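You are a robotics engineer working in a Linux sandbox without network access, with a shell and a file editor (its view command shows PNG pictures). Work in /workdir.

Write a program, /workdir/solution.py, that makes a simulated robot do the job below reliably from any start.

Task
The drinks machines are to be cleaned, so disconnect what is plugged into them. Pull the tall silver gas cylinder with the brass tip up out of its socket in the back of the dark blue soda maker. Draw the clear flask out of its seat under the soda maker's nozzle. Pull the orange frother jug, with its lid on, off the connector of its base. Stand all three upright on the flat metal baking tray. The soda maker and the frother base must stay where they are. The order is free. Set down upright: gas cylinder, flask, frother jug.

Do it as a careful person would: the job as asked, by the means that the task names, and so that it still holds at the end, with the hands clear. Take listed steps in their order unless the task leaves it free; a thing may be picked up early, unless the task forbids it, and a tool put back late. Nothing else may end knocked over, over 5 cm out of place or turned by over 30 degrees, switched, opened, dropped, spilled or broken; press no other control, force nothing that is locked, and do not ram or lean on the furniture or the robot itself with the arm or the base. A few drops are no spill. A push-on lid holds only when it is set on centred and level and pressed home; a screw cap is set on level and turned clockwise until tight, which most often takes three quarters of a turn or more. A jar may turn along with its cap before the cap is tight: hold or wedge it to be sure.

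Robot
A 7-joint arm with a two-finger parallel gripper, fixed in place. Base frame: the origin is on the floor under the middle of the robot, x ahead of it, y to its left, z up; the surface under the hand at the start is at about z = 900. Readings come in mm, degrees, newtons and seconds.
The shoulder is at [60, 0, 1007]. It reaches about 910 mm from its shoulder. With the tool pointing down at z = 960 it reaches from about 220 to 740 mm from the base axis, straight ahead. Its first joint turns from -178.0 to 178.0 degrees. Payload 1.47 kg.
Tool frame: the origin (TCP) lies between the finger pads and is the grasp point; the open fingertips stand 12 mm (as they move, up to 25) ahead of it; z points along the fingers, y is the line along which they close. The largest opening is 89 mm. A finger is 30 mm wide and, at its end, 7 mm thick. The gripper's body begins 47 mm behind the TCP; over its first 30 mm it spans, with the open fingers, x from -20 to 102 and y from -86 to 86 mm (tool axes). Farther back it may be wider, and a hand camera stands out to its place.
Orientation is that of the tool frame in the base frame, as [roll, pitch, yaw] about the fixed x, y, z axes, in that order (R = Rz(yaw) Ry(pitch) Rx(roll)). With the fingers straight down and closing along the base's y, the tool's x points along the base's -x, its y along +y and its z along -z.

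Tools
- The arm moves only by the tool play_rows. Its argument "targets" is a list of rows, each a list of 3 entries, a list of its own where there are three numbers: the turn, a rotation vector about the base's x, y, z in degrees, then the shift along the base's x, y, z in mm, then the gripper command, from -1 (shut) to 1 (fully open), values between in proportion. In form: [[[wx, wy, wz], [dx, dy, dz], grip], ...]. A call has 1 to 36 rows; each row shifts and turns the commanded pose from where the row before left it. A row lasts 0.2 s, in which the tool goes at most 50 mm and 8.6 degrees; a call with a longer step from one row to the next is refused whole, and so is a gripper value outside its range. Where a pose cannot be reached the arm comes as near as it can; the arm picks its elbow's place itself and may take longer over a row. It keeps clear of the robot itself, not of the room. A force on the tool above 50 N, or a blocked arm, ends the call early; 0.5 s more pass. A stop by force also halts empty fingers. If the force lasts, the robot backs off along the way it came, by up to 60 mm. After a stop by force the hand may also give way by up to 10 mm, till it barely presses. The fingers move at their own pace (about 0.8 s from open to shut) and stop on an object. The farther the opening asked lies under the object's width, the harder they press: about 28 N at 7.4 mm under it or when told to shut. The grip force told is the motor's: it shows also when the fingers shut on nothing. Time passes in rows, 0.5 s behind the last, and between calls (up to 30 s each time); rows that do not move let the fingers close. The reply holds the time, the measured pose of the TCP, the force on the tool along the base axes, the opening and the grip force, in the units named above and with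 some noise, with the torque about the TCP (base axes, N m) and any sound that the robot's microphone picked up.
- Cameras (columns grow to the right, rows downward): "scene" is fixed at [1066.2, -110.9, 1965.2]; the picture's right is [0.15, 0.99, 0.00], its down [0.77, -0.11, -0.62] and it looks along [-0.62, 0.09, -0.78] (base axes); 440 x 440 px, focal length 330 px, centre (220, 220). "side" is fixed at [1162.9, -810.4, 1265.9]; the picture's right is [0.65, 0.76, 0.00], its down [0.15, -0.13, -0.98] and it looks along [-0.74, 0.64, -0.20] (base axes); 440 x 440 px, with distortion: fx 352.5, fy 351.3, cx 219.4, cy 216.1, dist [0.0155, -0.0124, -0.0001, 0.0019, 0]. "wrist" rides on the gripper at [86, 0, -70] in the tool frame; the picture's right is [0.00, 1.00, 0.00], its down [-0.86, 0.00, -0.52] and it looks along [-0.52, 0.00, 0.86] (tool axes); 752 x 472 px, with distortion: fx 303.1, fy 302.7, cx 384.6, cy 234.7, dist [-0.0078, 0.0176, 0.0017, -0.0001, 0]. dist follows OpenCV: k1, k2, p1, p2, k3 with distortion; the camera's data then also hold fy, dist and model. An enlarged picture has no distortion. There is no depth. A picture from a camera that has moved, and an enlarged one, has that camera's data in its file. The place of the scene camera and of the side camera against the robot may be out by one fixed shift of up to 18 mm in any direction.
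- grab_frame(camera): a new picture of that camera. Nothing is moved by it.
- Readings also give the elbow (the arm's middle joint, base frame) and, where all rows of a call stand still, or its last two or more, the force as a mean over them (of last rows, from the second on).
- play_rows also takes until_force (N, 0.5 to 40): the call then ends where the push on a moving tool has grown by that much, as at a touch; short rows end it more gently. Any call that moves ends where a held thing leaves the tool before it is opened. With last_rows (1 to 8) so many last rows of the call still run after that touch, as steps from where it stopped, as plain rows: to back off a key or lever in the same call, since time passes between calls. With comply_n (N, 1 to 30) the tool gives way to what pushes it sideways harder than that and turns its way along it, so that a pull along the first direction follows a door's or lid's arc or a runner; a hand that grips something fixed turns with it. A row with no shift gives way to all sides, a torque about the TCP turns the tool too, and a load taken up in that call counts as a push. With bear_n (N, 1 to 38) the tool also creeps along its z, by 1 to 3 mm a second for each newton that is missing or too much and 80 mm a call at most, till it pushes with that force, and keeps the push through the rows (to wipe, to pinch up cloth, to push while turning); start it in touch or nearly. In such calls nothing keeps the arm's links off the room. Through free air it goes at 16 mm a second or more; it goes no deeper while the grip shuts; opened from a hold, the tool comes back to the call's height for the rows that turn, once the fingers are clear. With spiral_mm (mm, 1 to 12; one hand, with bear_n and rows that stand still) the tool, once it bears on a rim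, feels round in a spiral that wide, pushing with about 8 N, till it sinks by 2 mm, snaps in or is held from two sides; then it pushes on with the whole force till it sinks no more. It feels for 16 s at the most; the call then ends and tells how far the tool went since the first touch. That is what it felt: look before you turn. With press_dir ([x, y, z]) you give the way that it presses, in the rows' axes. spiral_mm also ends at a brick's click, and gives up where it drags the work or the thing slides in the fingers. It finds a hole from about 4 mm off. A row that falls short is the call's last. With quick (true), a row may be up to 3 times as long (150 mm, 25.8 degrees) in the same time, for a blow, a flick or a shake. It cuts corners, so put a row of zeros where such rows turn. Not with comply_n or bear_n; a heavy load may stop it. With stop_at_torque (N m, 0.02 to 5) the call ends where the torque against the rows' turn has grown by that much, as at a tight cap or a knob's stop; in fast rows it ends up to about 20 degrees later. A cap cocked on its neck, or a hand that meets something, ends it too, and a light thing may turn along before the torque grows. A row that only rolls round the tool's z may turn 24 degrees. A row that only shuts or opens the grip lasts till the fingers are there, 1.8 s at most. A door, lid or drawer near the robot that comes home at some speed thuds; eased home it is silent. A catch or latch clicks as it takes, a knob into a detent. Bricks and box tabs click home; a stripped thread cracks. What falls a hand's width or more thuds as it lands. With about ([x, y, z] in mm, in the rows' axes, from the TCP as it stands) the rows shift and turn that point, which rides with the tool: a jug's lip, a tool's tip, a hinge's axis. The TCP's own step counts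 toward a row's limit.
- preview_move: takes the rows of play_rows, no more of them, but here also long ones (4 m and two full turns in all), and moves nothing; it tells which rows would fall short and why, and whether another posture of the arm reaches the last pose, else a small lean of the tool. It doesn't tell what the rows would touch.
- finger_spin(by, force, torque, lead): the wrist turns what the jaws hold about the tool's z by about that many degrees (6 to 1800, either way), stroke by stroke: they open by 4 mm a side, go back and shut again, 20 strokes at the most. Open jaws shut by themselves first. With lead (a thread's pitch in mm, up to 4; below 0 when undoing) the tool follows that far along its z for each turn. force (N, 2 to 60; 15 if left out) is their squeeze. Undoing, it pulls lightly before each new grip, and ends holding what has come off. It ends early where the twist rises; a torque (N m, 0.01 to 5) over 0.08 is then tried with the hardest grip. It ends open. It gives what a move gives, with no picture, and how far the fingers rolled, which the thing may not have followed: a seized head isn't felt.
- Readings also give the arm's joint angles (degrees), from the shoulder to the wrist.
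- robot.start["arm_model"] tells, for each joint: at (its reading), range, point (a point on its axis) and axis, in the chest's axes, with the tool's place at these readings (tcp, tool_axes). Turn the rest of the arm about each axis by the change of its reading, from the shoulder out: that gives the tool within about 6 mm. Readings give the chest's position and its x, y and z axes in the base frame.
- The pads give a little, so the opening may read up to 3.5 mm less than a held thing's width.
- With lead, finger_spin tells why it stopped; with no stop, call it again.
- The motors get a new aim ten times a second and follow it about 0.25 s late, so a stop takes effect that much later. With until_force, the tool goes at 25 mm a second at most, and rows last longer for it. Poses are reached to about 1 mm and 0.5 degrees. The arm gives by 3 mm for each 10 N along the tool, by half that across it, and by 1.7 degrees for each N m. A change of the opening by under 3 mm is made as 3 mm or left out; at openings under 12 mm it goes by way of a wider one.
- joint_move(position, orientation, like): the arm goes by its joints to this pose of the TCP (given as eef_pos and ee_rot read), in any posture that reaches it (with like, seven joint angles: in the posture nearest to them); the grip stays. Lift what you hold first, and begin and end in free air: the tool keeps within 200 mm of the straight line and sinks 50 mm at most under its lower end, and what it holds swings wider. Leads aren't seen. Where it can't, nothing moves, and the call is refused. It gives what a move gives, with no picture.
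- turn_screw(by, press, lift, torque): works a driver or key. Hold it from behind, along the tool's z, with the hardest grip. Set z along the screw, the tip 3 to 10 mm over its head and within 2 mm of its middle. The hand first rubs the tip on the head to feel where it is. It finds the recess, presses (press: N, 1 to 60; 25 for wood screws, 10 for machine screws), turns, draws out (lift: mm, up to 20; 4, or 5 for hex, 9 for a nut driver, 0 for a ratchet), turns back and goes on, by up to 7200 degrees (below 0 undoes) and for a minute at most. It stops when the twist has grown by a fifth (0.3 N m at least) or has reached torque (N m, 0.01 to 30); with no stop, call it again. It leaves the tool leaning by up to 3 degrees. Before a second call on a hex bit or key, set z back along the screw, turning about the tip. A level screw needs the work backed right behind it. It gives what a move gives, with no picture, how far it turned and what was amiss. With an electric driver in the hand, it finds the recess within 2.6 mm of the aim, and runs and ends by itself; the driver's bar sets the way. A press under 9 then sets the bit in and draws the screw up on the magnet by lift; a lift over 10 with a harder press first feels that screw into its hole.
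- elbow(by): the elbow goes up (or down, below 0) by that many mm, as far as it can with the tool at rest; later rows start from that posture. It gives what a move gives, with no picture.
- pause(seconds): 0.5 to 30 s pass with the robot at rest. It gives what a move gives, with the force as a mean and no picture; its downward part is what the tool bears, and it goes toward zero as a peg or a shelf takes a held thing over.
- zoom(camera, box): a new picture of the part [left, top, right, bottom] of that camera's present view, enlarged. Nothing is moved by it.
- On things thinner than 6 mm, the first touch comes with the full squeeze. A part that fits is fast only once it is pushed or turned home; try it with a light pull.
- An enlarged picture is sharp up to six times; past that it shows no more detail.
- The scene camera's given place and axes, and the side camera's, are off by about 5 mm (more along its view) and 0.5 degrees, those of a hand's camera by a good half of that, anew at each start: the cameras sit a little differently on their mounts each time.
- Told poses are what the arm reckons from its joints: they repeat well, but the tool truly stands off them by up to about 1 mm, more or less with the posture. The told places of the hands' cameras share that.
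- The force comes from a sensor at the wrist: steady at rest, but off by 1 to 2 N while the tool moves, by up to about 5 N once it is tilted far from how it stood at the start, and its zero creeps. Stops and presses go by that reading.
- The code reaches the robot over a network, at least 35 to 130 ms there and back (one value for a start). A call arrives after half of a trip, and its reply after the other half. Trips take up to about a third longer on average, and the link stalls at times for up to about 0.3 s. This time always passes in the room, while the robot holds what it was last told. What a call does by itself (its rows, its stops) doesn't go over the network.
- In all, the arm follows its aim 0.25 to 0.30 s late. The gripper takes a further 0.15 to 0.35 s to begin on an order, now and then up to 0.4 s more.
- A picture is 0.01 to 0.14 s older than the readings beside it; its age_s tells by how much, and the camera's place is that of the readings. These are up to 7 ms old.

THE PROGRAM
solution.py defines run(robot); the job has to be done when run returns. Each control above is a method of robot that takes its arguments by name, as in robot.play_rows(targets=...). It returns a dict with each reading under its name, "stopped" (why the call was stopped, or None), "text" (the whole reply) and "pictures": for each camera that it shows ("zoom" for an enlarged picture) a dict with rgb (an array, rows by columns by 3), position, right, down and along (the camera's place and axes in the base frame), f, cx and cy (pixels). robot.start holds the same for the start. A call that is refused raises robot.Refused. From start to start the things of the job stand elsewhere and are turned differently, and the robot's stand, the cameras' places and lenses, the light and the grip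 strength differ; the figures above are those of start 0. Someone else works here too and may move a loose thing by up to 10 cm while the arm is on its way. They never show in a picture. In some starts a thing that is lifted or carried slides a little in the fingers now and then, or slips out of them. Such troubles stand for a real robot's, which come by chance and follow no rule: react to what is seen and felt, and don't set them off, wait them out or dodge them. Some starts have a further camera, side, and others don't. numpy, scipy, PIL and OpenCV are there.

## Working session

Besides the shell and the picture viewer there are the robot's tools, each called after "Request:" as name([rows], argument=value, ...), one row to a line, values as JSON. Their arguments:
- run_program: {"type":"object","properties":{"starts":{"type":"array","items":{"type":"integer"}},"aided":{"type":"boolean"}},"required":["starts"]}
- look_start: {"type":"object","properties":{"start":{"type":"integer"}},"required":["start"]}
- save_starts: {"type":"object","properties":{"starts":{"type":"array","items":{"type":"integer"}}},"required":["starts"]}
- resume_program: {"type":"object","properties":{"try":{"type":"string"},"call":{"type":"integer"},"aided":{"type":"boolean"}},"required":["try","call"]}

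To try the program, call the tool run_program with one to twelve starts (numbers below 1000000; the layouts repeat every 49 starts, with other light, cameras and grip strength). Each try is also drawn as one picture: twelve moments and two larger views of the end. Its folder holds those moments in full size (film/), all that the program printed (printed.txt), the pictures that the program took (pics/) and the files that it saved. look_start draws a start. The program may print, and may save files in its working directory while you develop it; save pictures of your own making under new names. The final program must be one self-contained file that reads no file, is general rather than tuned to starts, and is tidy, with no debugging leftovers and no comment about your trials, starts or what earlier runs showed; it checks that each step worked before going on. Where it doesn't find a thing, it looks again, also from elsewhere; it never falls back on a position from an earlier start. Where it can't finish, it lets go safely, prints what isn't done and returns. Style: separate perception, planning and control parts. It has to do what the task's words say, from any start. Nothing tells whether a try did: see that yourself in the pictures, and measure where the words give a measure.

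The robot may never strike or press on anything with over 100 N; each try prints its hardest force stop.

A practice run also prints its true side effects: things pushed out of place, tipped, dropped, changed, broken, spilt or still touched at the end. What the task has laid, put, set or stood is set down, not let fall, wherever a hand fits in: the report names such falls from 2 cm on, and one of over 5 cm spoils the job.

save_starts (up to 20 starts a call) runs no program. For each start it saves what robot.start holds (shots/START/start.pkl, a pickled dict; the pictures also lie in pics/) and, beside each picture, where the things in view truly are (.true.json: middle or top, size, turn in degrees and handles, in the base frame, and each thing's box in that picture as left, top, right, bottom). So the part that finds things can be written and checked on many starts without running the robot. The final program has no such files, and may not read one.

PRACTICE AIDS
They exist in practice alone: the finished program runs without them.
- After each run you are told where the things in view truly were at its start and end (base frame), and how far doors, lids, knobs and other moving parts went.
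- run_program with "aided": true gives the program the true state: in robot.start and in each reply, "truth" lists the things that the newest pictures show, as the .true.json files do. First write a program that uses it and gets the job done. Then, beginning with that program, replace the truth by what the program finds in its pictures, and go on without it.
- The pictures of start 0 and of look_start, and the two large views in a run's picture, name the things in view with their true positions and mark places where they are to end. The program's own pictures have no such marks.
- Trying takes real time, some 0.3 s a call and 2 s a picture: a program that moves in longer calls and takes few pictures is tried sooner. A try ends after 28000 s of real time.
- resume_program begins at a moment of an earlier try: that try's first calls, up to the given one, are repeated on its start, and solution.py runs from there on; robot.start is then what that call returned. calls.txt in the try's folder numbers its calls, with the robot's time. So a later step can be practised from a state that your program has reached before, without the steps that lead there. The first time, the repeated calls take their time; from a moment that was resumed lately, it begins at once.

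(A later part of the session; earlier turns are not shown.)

```bash
cd /workdir && ls -la . dev dev/src && cat dev/build.py && cat dev/src/a_head.py
```

```text
.:
total 72
drwxr-xr-x  7 agent agent  4096 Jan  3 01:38 .
drwxr-xr-x 22 root  root   4096 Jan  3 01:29 ..
drwxr-xr-x  3 agent agent  4096 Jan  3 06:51 dev
drwxr-xr-x  2 agent agent  4096 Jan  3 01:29 pics
drwxr-xr-x 27 agent agent  4096 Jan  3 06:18 runs
drwxr-xr-x 31 agent agent  4096 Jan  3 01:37 shots
-rw-r--r--  1 agent agent 42064 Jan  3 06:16 solution.py
drwxr-xr-x  3 agent agent  4096 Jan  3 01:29 start0

dev:
total 4424
drwxr-xr-x 3 agent agent    4096 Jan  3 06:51 .
drwxr-xr-x 7 agent agent    4096 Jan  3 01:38 ..
-rwxr-xr-x 1 agent agent     338 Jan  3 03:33 both.sh
-rw-r--r-- 1 agent agent     138 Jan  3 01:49 build.py
-rw-r--r-- 1 agent agent    2414 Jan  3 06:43 data.py
-rw-r--r-- 1 agent agent    1879 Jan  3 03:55 dbg.py
-rw-r--r-- 1 agent agent    1801 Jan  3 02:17 feas.py
-rw-r--r-- 1 agent agent    3401 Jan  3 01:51 lib.py
-rw-r--r-- 1 agent agent 1947960 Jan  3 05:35 m1.png
-rw-r--r-- 1 agent agent 2497218 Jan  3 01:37 m2.png
-rw-r--r-- 1 agent agent     371 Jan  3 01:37 mont.py
-rw-r--r-- 1 agent agent    2409 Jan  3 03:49 off.py
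-rw-r--r-- 1 agent agent    1812 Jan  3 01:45 ov.py
-rw-r--r-- 1 agent agent     486 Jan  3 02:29 pred.py
-rw-r--r-- 1 agent agent    2100 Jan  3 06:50 shape.py
drwxr-xr-x 2 agent agent    4096 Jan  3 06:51 src
-rw-r--r-- 1 agent agent     806 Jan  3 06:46 t_first.py
-rw-r--r-- 1 agent agent     725 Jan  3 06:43 t_glob.py
-rw-r--r-- 1 agent agent     868 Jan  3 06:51 t_seq.py
-rw-r--r-- 1 agent agent     665 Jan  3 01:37 tab.py
-rw-r--r-- 1 agent agent    1014 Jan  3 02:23 why.py
-rw-r--r-- 1 agent agent     580 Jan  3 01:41 zero.py

dev/src:
total 132
drwxr-xr-x 2 agent agent  4096 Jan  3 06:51 .
drwxr-xr-x 3 agent agent  4096 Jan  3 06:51 ..
-rw-r--r-- 1 agent agent  5174 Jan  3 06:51 a_head.py
-rw-r--r-- 1 agent agent 21986 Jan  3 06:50 b_see.py
-rw-r--r-- 1 agent agent 33268 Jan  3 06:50 c_plan.py
-rw-r--r-- 1 agent agent 12961 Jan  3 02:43 old_plan.py
-rw-r--r-- 1 agent agent   970 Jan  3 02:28 x_1.py
-rw-r--r-- 1 agent agent  4825 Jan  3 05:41 x_ctl.py
-rw-r--r-- 1 agent agent  5076 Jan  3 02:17 x_dev.py
-rw-r--r-- 1 agent agent  4796 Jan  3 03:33 x_grasp.py
-rw-r--r-- 1 agent agent  4295 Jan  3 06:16 x_survey.py
-rw-r--r-- 1 agent agent   950 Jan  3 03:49 x_truth.py
import sys
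parts=sys.argv[1:]
open('/workdir/solution.py','w').write('\n\n'.join(open(f'/workdir/dev/src/{p}.py').read() for p in parts))
"""Takes the gas cylinder, the flask and the frother jug off their machines and stands them on the baking tray.

The file has four parts: what the things look like, perception, planning and control.
Lengths are in mm, angles in degrees, forces in newtons, all in the robot's base frame.
"""
from collections import namedtuple
from dataclasses import dataclass, replace
from functools import cache, cached_property
from itertools import product

import cv2
import numpy as np
from scipy.spatial import ConvexHull
from scipy.spatial.transform import Rotation

TABLE = 900.0
UP = np.array([0.0, 0.0, 1.0])


def heading(deg):
    """Level unit vector(s) at an angle from the base's x."""
    angle = np.radians(deg)
    return np.stack([np.cos(angle), np.sin(angle), np.zeros_like(angle)], axis=-1)


def bearing(vector):
    return np.degrees(np.arctan2(vector[..., 1], vector[..., 0]))


def wrapped(deg):
    return (deg + 180) % 360 - 180


def turn(vector_deg):
    return Rotation.from_rotvec(vector_deg, degrees=True).as_matrix()


def turn_between(a, b):
    """Rotation vector (base axes) that takes orientation a to b."""
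    return Rotation.from_matrix(b @ np.swapaxes(a, -1, -2)).as_rotvec(degrees=True)


# =============================================================================
# The things: solid parts in each thing's own frame (u ahead, v to its left, z up from its foot)
# =============================================================================

Box = namedtuple("Box", "u half_widths z corner bevel colour")
Round = namedtuple("Round", "u v profile colour")
Rod = namedtuple("Rod", "start end radius colour")

# A part without a colour is room to keep out of, not something to be seen.
SHAPES = {
    "soda maker": [
        Box((-163, 55), (62, 62), (0, 2), 0.5, 0.5, "black"),
        Box((-163, 55), (62, 62), (0, 20), 8, 7, "dark blue"),
        Box((-83, -53), (36, 36), (20, 350), 7, 7, "wood"),
        Box((-52, 42), (40, 40), (272, 325), 10, 10, "dark blue"),
        Box((-52, 43), (40, 40), (263, 272), 1, 1, None),
        Round(0, 0, ((325, 15.5), (331, 15.5)), "white"),
        Round(0, 0, ((266, 24), (272, 24)), "black"),
        Rod((42, -25, 290), (67, -25, 290), 4.5, "metal"),
        Rod((42, 25, 290), (67, 25, 290), 4.5, "metal"),
        Rod((70, -22, 290), (70, 22, 290), 4.5, "metal"),
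        Round(-123, 0, ((20, 38), (60, 38)), "dark blue")],
    "gas cylinder": [
        Round(0, 0, ((0, 30), (80, 30)), "metal"),
        Round(0, 0, ((80, 30), (200, 30)), "dark blue"),
        Round(0, 0, ((200, 30), (241, 30), (275, 12)), "metal"),
        Round(0, 0, ((275, 12), (285, 12)), "metal"),
        Round(0, 0, ((285, 11), (305, 11)), "brass")],
    "flask": [
        Round(0, 0, ((0, 36), (5, 40), (141, 40), (193, 21)), "clear"),
        Round(0, 0, ((193, 21), (215, 21)), "clear")],
    "frother jug": [
        Round(0, 0, ((0, 45.5), (124, 46)), "orange"),
        Round(0, 0, ((124, 42), (127, 42)), "smoked"),
        Round(0, 0, ((130, 10), (147, 10)), "black"),
        Rod((82, 0, 42), (82, 0, 102), 4.5, "black"),
        Rod((46, 0, 108), (76, 0, 108), 4.5, "black"),
        Rod((46, 0, 36), (76, 0, 36), 4.5, "black")],
    "frother base": [
        Round(0, 0, ((0, 57), (19, 57), (23, 54)), "orange"),
        Round(0, 0, ((23, 52), (24, 52)), "black")],
    "tray": [
        Box((-135, 135), (195, 195), (16, 18), 20, 1, "hollow"),
        Box((-122, 122), (182, 182), (1.5, 2.5), 10, 0.5, "metal")],
    "citrus press": [
        Box((-113, 113), (62, 82), (11, 17), 33, 2, "green"),
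        Round(-77, 0, ((20, 12), (330, 12)), "metal"),
        Box((-95, -32), (15, 15), (151, 172), 4, 4, "green"),
        Box((-99, 37), (27, 27), (330, 390), 10, 10, "green"),
        Round(15, 0, ((313, 8), (430, 8)), "metal"),
        Round(15, 0, ((287, 45), (313, 20)), "metal"),
        Round(15, 0, ((150, 35), (183, 54)), "metal"),
        Rod((-35, 25, 360), (-35, 50, 360), 7, "metal"),
        Rod((-36, 50, 360), (-60, 50, 535), 6, "metal"),
        Rod((-60, 50, 535), (-75, 50, 630), 12, "wood")]}

# Where a thing sits in its machine's frame.
SEATS = {"gas cylinder": (-123, 0, 20), "flask": (0, 0, 20), "frother jug": (0, 0, 24)}
TRAY_FLOOR = 3.0


@dataclass(frozen=True)
class Thing:
    name: str
    x: float
    y: float
    yaw: float = 0.0
    foot: float = TABLE
    seated: tuple = ()

    @property
    def origin(self):
        return np.array([self.x, self.y, self.foot])

    def place(self, local):
        """Points of the thing's own frame in the base frame."""
        return np.asarray(local, float) @ turn(UP * self.yaw).T + self.origin

    def local(self, points):
        return (points - self.origin) @ turn(UP * self.yaw)

    def members(self):
        """The thing itself and what sits in it."""
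        return [replace(self, seated=())] + [self.member(name) for name in self.seated]

    def member(self, name):
        x, y, foot = self.place(SEATS[name])
        return Thing(name, x, y, self.yaw, foot)

    def moved(self, shift, spin=0.0):
        return replace(self, x=self.x + shift[0], y=self.y + shift[1], foot=self.foot + shift[2], yaw=self.yaw + spin)
```

```bash
cd /workdir && cat dev/src/b_see.py
```

```text
# =============================================================================
# Perception
# =============================================================================

def unit(vectors):
    return vectors / (np.linalg.norm(vectors, axis=-1, keepdims=True) + 1e-9)


def directions(step, elevations):
    """Unit vectors all round at each elevation: (elevations, azimuths, 3)."""
    return np.array([np.cos(e) * heading(np.arange(0, 360, step)) + np.sin(e) * UP for e in np.radians(elevations)])


def corners_of(part):
    """Points whose convex hull is the part."""
    ball = directions(22.5, (-90, -60, -30, 0, 30, 60, 90))
    if isinstance(part, Round):
        return np.vstack([(part.u, part.v, z) + radius * heading(np.arange(0, 360, 9)) for z, radius in part.profile])
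    if isinstance(part, Rod):
        return np.vstack([end + part.radius * ball.reshape(-1, 3) for end in (part.start, part.end)])
    inset = np.array([1, -1])
    inner = [(u, side * (half - part.corner), z) for u, half in zip(part.u + inset * part.corner, part.half_widths)
             for side in inset for z in part.z + inset * part.bevel]
    rounding = (part.bevel * ball + (part.corner - part.bevel) * ball[3]).reshape(-1, 3)
    return np.vstack([corner + rounding for corner in inner])


# Shades are log(red / green), log(blue / green) and log(green). Each colour runs from a pale to a deep shade,
# told as differences from the counter's, and has a spread.
COLOURS = {"dark blue": ((-0.11, 0.07, -0.45), (-0.28, 0.2, -0.9), 0.05),
           "wood": ((0.14, -0.12, -0.2), (0.29, -0.44, -0.45), 0.045),
           "orange": ((0.35, -0.08, -0.6), (0.66, -0.36, -0.9), 0.075),
           "green": ((-0.06, -0.11, 0.1), (-0.08, -0.2, -0.1), 0.035),
           "black": ((-0.03, 0.08, -1.0), (-0.05, 0.2, -1.8), 0.08)}
COUNTER_SHADE = (0.09, -0.27, 4.95)
COUNTER_POINTS = np.array(list(product(range(350, 800, 25), range(-800, 800, 25), [TABLE])))
EDGE_SLOPE = 6.0
SYMMETRY = {"tray": 180, "gas cylinder": 1, "flask": 1}

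# Points on a thing's outline with their tangents, the share of the outline that they are, and points on its coloured faces.
Sight = namedtuple("Sight", "outline tangents share patches colours")
Match = namedtuple("Match", "thing rating share")


class Model:
    """Points spread over the edges and faces of a thing and what sits in it, in the thing's frame."""

    BOUNDS = np.vstack([directions(22.5, (-45, 0, 45)).reshape(-1, 3), UP, -UP])
    SPACING, PATCH = 4.0, 150.0

    def __init__(self, name, seated):
        rng, edges, patches, self.bounds = np.random.default_rng(0), [], [], []
        for member in Thing(name, 0, 0, 0, 0, seated).members():
            for part in (part for part in SHAPES[member.name] if part.colour):
                corners = member.place(corners_of(part)).round(3)
                hull, index = ConvexHull(corners), len(self.bounds)
                normals, faces = hull.equations[:, :3], corners[hull.simplices]
                self.bounds.append((corners @ self.BOUNDS.T).max(axis=0) - 1.0 if part.colour != "hollow" else np.full(len(self.BOUNDS), -np.inf))
                face, k = np.nonzero(hull.neighbors > np.arange(len(faces))[:, None])
                a, b, other = faces[face, (k + 1) % 3], faces[face, (k + 2) % 3], hull.neighbors[face, k]
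                bent = (normals[face] * normals[other]).sum(axis=1) < 0.9999
                i = self._spread(bent * np.linalg.norm(b - a, axis=1) / self.SPACING, rng)
                edges.append(np.column_stack([a[i] + (b - a)[i] * rng.random((len(i), 1)), unit(b - a)[i],
                                              normals[face[i]], normals[other[i]], np.full(len(i), index)]))
                if part.colour in COLOURS:
                    areas = np.linalg.norm(np.cross(faces[:, 1] - faces[:, 0], faces[:, 2] - faces[:, 0]), axis=1) / 2
                    i = self._spread(areas / self.PATCH, rng)
                    points = (faces[i] * rng.dirichlet((1, 1, 1), len(i))[..., None]).sum(axis=1)
                    patches.append(np.column_stack([points, normals[i], np.full((len(i), 2), (list(COLOURS).index(part.colour), index))]))
        self.bounds = np.array(self.bounds)
        self.edges = rng.permutation(np.vstack(edges))
        self.patches = rng.permutation(np.vstack(patches + [np.zeros((0, 8))]))

    @staticmethod
    def _spread(counts, rng):
        return np.repeat(np.arange(len(counts)), (counts + rng.random(len(counts))).astype(int))

    def hides(self, eye, points, parts=None):
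        """Which points lie behind a part other than their own, as seen from the eye."""
        at_eye, rate = self.BOUNDS @ eye, (points - eye) @ self.BOUNDS.T + 1e-9
        crossing = ((self.bounds - at_eye).astype(np.float32) / rate[:, None].astype(np.float32))
        enter = np.where(rate[:, None] < 0, crossing, 0).max(axis=2)
        leave = np.where(rate[:, None] > 0, crossing, 1).min(axis=2)
        through = np.maximum(enter, 0) < np.minimum(leave, 1)
        if parts is not None:
            through[np.arange(len(points)), parts.astype(int)] = False
        return through.any(axis=1)

    def seen_from(self, eye, count):
        """Up to `count` points of the outline and of the coloured faces that the thing itself doesn't hide."""
        ways = eye - self.edges[:, :3]
        edges = self.edges[(ways * self.edges[:, 6:9]).sum(axis=1) * (ways * self.edges[:, 9:12]).sum(axis=1) < 0][:count]
        facing = (unit(eye - self.patches[:, :3]) * self.patches[:, 3:6]).sum(axis=1)
        patches = self.patches[facing > np.linspace(0.15, 1, 7)[np.arange(len(facing)) % 7] - 0.05][:count]
        return (rows[~self.hides(eye, rows[:, :3], rows[:, -1])] for rows in (edges, patches))


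@cache
def model_of(name, seated):
    return Model(name, seated)


class View:
    """A picture with its camera's place, and the spheres of the robot that may stand in its way."""

    def __init__(self, camera, picture, robot_spheres):
        self.camera, self.robot_spheres = camera, robot_spheres
        self.told_eye = np.array(picture["position"], float)
        self.told_axes = np.column_stack([picture[axis] for axis in ("right", "down", "along")])
        self.eye, self.axes = self.told_eye, self.told_axes
        self.focal = np.array([picture["f"], picture.get("fy", picture["f"])])
        self.centre = np.array([picture["cx"], picture["cy"]]) - 0.5
        rgb = np.ascontiguousarray(picture["rgb"], np.uint8)
        if "dist" in picture:
            lens = np.column_stack([np.diag([*self.focal, 1])[:, :2], [*self.centre, 1]])
            source = cv2.initUndistortRectifyMap(lens, np.array(picture["dist"], float), None, lens, rgb.shape[1::-1], cv2.CV_32FC2)[0]
            rgb = cv2.remap(rgb, source, None, cv2.INTER_LINEAR, borderMode=cv2.BORDER_REPLICATE)
        self.rgb, self.smooth = rgb, cv2.GaussianBlur(rgb.astype(np.float32), (0, 0), 0.7)
        self.size, self.maps = np.array(rgb.shape[1::-1]), {}

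    def correct(self, error):
        """Moves the camera from its told place by a shift and a turn in its own axes."""
        self.eye, self.axes = self.told_eye + self.told_axes @ error[:3], self.told_axes @ turn(error[3:])

    def project(self, points):
        local = (points - self.eye) @ self.axes
        return local[..., :2] / np.maximum(local[..., 2:], 1) * self.focal + self.centre

    def shows(self, points, others=()):
        """Which points lie in the picture, hidden neither by the robot nor by the other things."""
        pixels, ways = self.project(points), points - self.eye
        free = (np.abs((pixels + 0.5) / self.size - 0.5) < 0.475).all(axis=1) & (ways @ self.axes[:, 2] > 30)
        centres, radii = self.robot_spheres[:, :3] - self.eye, self.robot_spheres[:, 3]
        along = unit(ways) @ centres.T
        aside = (centres ** 2).sum(axis=1) - along ** 2
        free &= ~((aside < (radii + 3) ** 2) & (along > radii + 10) & (along < np.linalg.norm(ways, axis=1)[:, None])).any(axis=1)
        for other in others:
            free[free] = ~model_of(other.name, other.seated).hides(other.local(self.eye), other.local(points[free]))
        return free

    def sight(self, thing, others=(), count=400):
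        """What this view would show of the thing, and what share that is of all that faces the camera."""
        edges, patches = model_of(thing.name, thing.seated).seen_from(thing.local(self.eye), count)
        on_edge, on_face = (self.shows(thing.place(rows[:, :3]), others) for rows in (edges, patches))
        return Sight(edges[on_edge, :3], edges[on_edge, 3:6], on_edge.sum() / max(1, len(edges)),
                     patches[on_face, :3], patches[on_face, 6].astype(int))

    def across(self, thing, sight):
        """The pixels of an outline, and the unit directions across it."""
        pixels = self.project(thing.place(sight.outline))
        return pixels, unit(self.project(thing.place(sight.outline + sight.tangents)) - pixels) @ [[0, 1], [-1, 0]]

    def edges_near(self, thing, sight, window):
        """For each point of the outline the direction across it, how far along that an edge lies, and how clear it is."""
        pixels, normals = self.across(thing, sight)
        steps = np.arange(-2 * window - 1, 2 * window + 1.1, 0.5)
        profile = 0
        for aside in (-1.5, 0, 1.5):
            line = (pixels + aside * normals @ [[0, 1], [-1, 0]])[:, None] + steps[:, None] * normals[:, None]
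            profile = profile + cv2.remap(self.smooth, line.astype(np.float32), None, cv2.INTER_LINEAR) / 3
        slope = np.linalg.norm(profile[:, 2:] - profile[:, :-2], axis=2)
        before, peak, after = slope[:, :-2], slope[:, 1:-1], slope[:, 2:]
        clear = peak ** 2 / (peak ** 2 + EDGE_SLOPE ** 2) * (peak >= np.maximum(before, after))
        best = np.arange(len(pixels)), np.argmax(clear * np.sqrt(peak) * np.exp(-0.5 * (steps[2:-2] / window) ** 2), axis=1)
        offset = steps[2:-2][best[1]] + 0.25 * np.clip((after - before) / (2 * peak - before - after + 1e-6), -1, 1)[best]
        return normals, (pixels * normals).sum(axis=1) + offset, clear[best]

    def _evidence(self, blur):
        """Maps, blurred by about so many pixels, of how edges lie and of how well each colour fits."""
        level = int(np.clip(round(2 * np.log2(blur)), -1, 8))
        if level not in self.maps:
            sigma = 2 ** (level / 2)
            edges = cv2.GaussianBlur(self.edge_map, (0, 0), sigma) * np.hypot(1, 0.7 * sigma)
            colours = np.array([cv2.GaussianBlur(fit, (0, 0), sigma / 2) for fit in self.colour_maps])
            edges[[0, -1]] = edges[:, [0, -1]] = colours[:, [0, -1]] = colours[:, :, [0, -1]] = 0
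            self.maps[level] = edges.reshape(-1, 2).T.copy(), colours.reshape(len(COLOURS), -1)
        return self.maps[level]

    @cached_property
    def edge_map(self):
        """Twice the angle of the picture's slope, as a vector that grows to length one at a clear edge."""
        dx, dy = (cv2.Sobel(self.smooth, cv2.CV_32F, *order, scale=1 / 8) for order in ((1, 0), (0, 1)))
        xx, yy, xy = ((a * b).sum(axis=2) for a, b in ((dx, dx), (dy, dy), (dx, dy)))
        return np.dstack([xx - yy, 2 * xy]) / (xx + yy + EDGE_SLOPE ** 2)[..., None]

    @cached_property
    def colour_maps(self):
        """How well each pixel fits each colour, with the counter as the reference for the light."""
        red, green, blue = np.log(self.smooth + 12).transpose(2, 0, 1)
        shades = np.dstack([red - green, blue - green, green])
        columns, rows = self.project(COUNTER_POINTS[self.shows(COUNTER_POINTS)]).astype(int).T
        lit = self.smooth[rows, columns].max(axis=1, initial=0) < 245
        shades -= np.median(np.vstack([shades[rows, columns][lit]] + 20 * [COUNTER_SHADE]), axis=0)
        maps = []
        for pale, deep, spread in COLOURS.values():
            scale = np.float32([1, 1, 0.2]) / spread
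            off, span = (shades - np.float32(pale)) * scale, np.float32(np.subtract(deep, pale)) * scale
            off -= np.clip(off @ span / (span @ span), 0, 1)[..., None] * span
            maps.append(np.exp(-0.5 * (off ** 2).sum(axis=2)))
        return maps

    def _pixel_index(self, points, shifts):
        """Where in the flattened picture the points fall for each shift; the dead border for those outside."""
        x, y, depth = ((points - self.eye) @ self.axes).T.astype(np.float32)[:, None] + (shifts @ self.axes).T.astype(np.float32)[..., None]
        column, row = (np.clip(a / np.maximum(depth, 1) * f + c + 0.5, 0, size - 1).astype(np.int32)
                       for a, f, c, size in zip((x, y), self.focal.tolist(), self.centre.tolist(), self.size.tolist()))
        return row * int(self.size[0]) + column

    def rate(self, thing, sight, shifts, blur):
        """How well the picture bears out the thing at each shift, from 0 to 1, looking about `blur` mm around."""
        edges, colours = self._evidence(blur * self.focal[0] / np.linalg.norm(thing.place(sight.outline) - self.eye, axis=1).mean())
        x, y = self.across(thing, sight)[1].T.astype(np.float32)
        index = self._pixel_index(thing.place(sight.outline), shifts)
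        rating = np.clip(edges[0, index] * (x * x - y * y) + edges[1, index] * (2 * x * y), -0.5, 1).mean(axis=1)
        if len(sight.patches) < 8:
            return rating
        return (rating + colours[sight.colours, self._pixel_index(thing.place(sight.patches), shifts)].mean(axis=1)) / 2

    def best_near(self, thing, others, reach, swing, step):
        """The best of the places within `reach` mm and `swing` degrees, tried in steps of `step` mm."""
        sight = self.sight(thing, others, 100 if step > 10 else 200)
        if sight.share < 0.2:
            return Match(thing, 0.0, sight.share)
        line = step * np.arange(-(reach // step), reach // step + 1)
        shifts = np.array(list(product(line, line, [0])))
        spins = np.linspace(-swing, swing, 1 + 2 * int(swing / (0.5 * step)))
        ratings = np.array([self.rate(thing.moved(0 * UP, spin), sight, shifts, step / 2) for spin in spins])
        i, k = np.unravel_index(np.argmax(ratings), ratings.shape)
        return Match(thing.moved(shifts[k], spins[i]), float(ratings[i, k]), sight.share)

    def match(self, thing, others, reach, swing):
        """The place near the thing's own at which the picture shows it best, found from coarse to fine."""
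        for step in (16, 6, 2):
            if reach >= step or step == 2:
                found = self.best_near(thing, others, reach, swing, step)
                thing, reach, swing = found.thing, min(reach, 1.2 * step), min(swing, 0.8 * step)
        return found

    def candidates(self, thing, count=5):
        """The likeliest places of a thing anywhere on the counter within the arm's reach."""
        found = [self.best_near(replace(thing, x=x, y=y, yaw=yaw), (), 100, 10, 20)
                 for x in (350, 570, 790) for y in range(-770, 800, 220) for yaw in range(0, SYMMETRY.get(thing.name, 360), 30)]
        found.sort(key=lambda match: -match.rating * match.share ** 0.3)
        return [self.match(match.thing, (), 24, 15) for match in found[:count]]

    def handle(self, frother, others):
        """The frother turned so that its jug's handle fits the picture best, rated by the handle alone."""
        found = []
        for yaw in range(0, 360, 5):
            turned = replace(frother, yaw=yaw)
            whole = self.sight(turned, others, 600)
            on_edge, on_face = (points[:, 0] > 60 for points in (whole.outline, whole.patches))
            if on_edge.sum() > 20:
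                sight = Sight(whole.outline[on_edge], whole.tangents[on_edge], 1.0, whole.patches[on_face], whole.colours[on_face])
                found.append(Match(turned, float(self.rate(turned, sight, np.zeros((1, 3)), 1.5)[0]), 1.0))
        return max(found, key=lambda match: match.rating, default=Match(frother, 0.0, 0.0))


class Estimate:
    """Where the things stand and how the cameras are off, with the joint uncertainty of it all (a Kalman filter)."""

    CAMERA_DOUBT = {"scene": (12, 0.5), "side": (12, 0.5), "wrist": (2.5, 0.3)}
    INDEPENDENT = 12

    def __init__(self):
        self.things, self.errors = {}, {camera: np.zeros(6) for camera in self.CAMERA_DOUBT}
        self.slots = {camera: 6 * i + np.arange(6) for i, camera in enumerate(self.errors)}
        self.slots.update({name: 18 + 3 * i + np.arange(3) for i, name in enumerate(SHAPES)})
        self.covariance = np.diag(np.r_[np.repeat(list(self.CAMERA_DOUBT.values()), 3), np.ones(3 * len(SHAPES))] ** 2)

    def put(self, thing, doubt, yaw_doubt):
        """Takes a thing to be at a new place, known to within these doubts."""
        self.things[thing.name], slot = thing, self.slots[thing.name]
        self.covariance[slot], self.covariance[:, slot] = 0, 0
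        self.covariance[slot, slot] = np.square([doubt, doubt, yaw_doubt])

    def others(self, name):
        return [thing for thing in self.things.values() if thing.name != name]

    def doubt(self, name):
        """The spread of a thing's place in mm, a degree counting as 1.5."""
        slot = self.slots[name]
        return np.sqrt(self.covariance[slot, slot] @ [1, 1, 1.5 ** 2])

    def mismatch(self, view, name):
        """How far, in mm, a thing may seem to be from its place in a view."""
        variance = self.covariance[self.slots[view.camera], self.slots[view.camera]]
        per_degree = np.radians(np.linalg.norm(self.things[name].origin - view.eye))
        return np.clip(4 + 2.5 * np.sqrt(self.doubt(name) ** 2 + variance[:3].sum() + per_degree ** 2 * variance[3:].sum()), 6, 48)

    def _placed(self, view, name, step):
        view.correct(self.errors[view.camera] + step[self.slots[view.camera]])
        x, y, yaw = step[self.slots[name]]
        return self.things[name].moved((x, y, 0), yaw)

    def fuse(self, view, shown):
        """Fits the outlines of things to the edges of a view, beginning where it seems to show them."""
        camera = self.slots[view.camera]
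        self.covariance[camera, camera] += np.repeat(self.CAMERA_DOUBT[view.camera], 3) ** 2 / 40
        prior, step = np.linalg.inv(self.covariance), np.zeros(len(self.covariance))
        for window in (4, 3, 2, 1.5, 1.5):
            sights = {thing.name: view.sight(thing, self.others(thing.name)) for thing in shown}
            edges = {thing.name: view.edges_near(thing, sights[thing.name], window) for thing in shown if len(sights[thing.name].outline)}
            for repeat in range(4):
                information, pull = prior.copy(), np.zeros(len(step))
                for name, (normals, places, clear) in edges.items():
                    used = np.r_[camera, self.slots[name]]
                    trials = step + 0.1 * np.vstack([np.eye(len(step))[used], 0 * step])
                    fits = np.array([(view.project(self._placed(view, name, trial).place(sights[name].outline)) * normals).sum(axis=1) for trial in trials])
                    slopes, miss = (fits[:-1] - fits[-1]) / 0.1, places - fits[-1]
                    scale = view.focal[0] / np.linalg.norm(self.things[name].place(sights[name].outline) - view.eye, axis=1)
                    noise = 0.5 ** 2 + (0.6 * scale) ** 2
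                    trust = 1 / (1 + miss ** 2 / (noise + (window / 3) ** 2)) if step.any() else 1
                    weighted = slopes * clear * trust / noise * self.INDEPENDENT * sights[name].share / len(miss)
                    information[np.ix_(used, used)] += weighted @ slopes.T
                    pull[used] += weighted @ (miss + step[used] @ slopes)
                step = np.linalg.solve(information, pull)
            shown = [self._placed(view, thing.name, step) for thing in shown]
        self.things = {name: self._placed(view, name, step) for name in self.things}
        self.errors = {camera: error + step[self.slots[camera]] for camera, error in self.errors.items()}
        self.covariance = np.linalg.inv(information)


class Tracker(Estimate):
    """Finds the things in views, follows them, and notices when one has been moved."""

    FAIR, GOOD = 0.3, 0.42

    def find(self, thing, views):
        """Looks for a thing all over the counter; the place that the views bear out best is taken."""
        others = self.others(thing.name)
        for view in views:
            view.correct(self.errors[view.camera])

        def support(place):
            matches = [view.match(place, others, 36, 5) for view in views]
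            return sum(match.share ** 2 * (match.rating - self.FAIR) for match in matches if match.share > 0.2)

        places = [match.thing for view in views for match in view.candidates(thing) if match.rating > self.FAIR]
        votes = [support(place) for place in places]
        if places and max(votes) > 0.1:
            self.put(places[np.argmax(votes)], 25, 8)
        return thing.name in self.things

    def update(self, view):
        """Takes in a view. Tells for each thing that it should show: "seen", "moved" or "missing"."""
        view.correct(self.errors[view.camera])
        report, shown = {}, []
        for name, thing in list(self.things.items()):
            others, reach = self.others(name), self.mismatch(view, name)
            found = view.match(thing, others, reach, min(reach / 3, 10))
            if found.share < 0.3:
                continue
            report[name] = "seen" if found.rating > self.FAIR else "missing"
            wide = view.match(thing, others, 130, 24)
            self.log = getattr(self, 'log', []) + [(view.camera, name, found, wide, reach)]
            if wide.share > 0.5 and wide.rating > max(self.GOOD, 1.35 * found.rating):
                found, report[name] = wide, "moved"
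                self.put(found.thing, 20, 8)
            if report[name] != "missing":
                shown.append(found.thing)
        if shown:
            self.fuse(view, shown)
        return report
```

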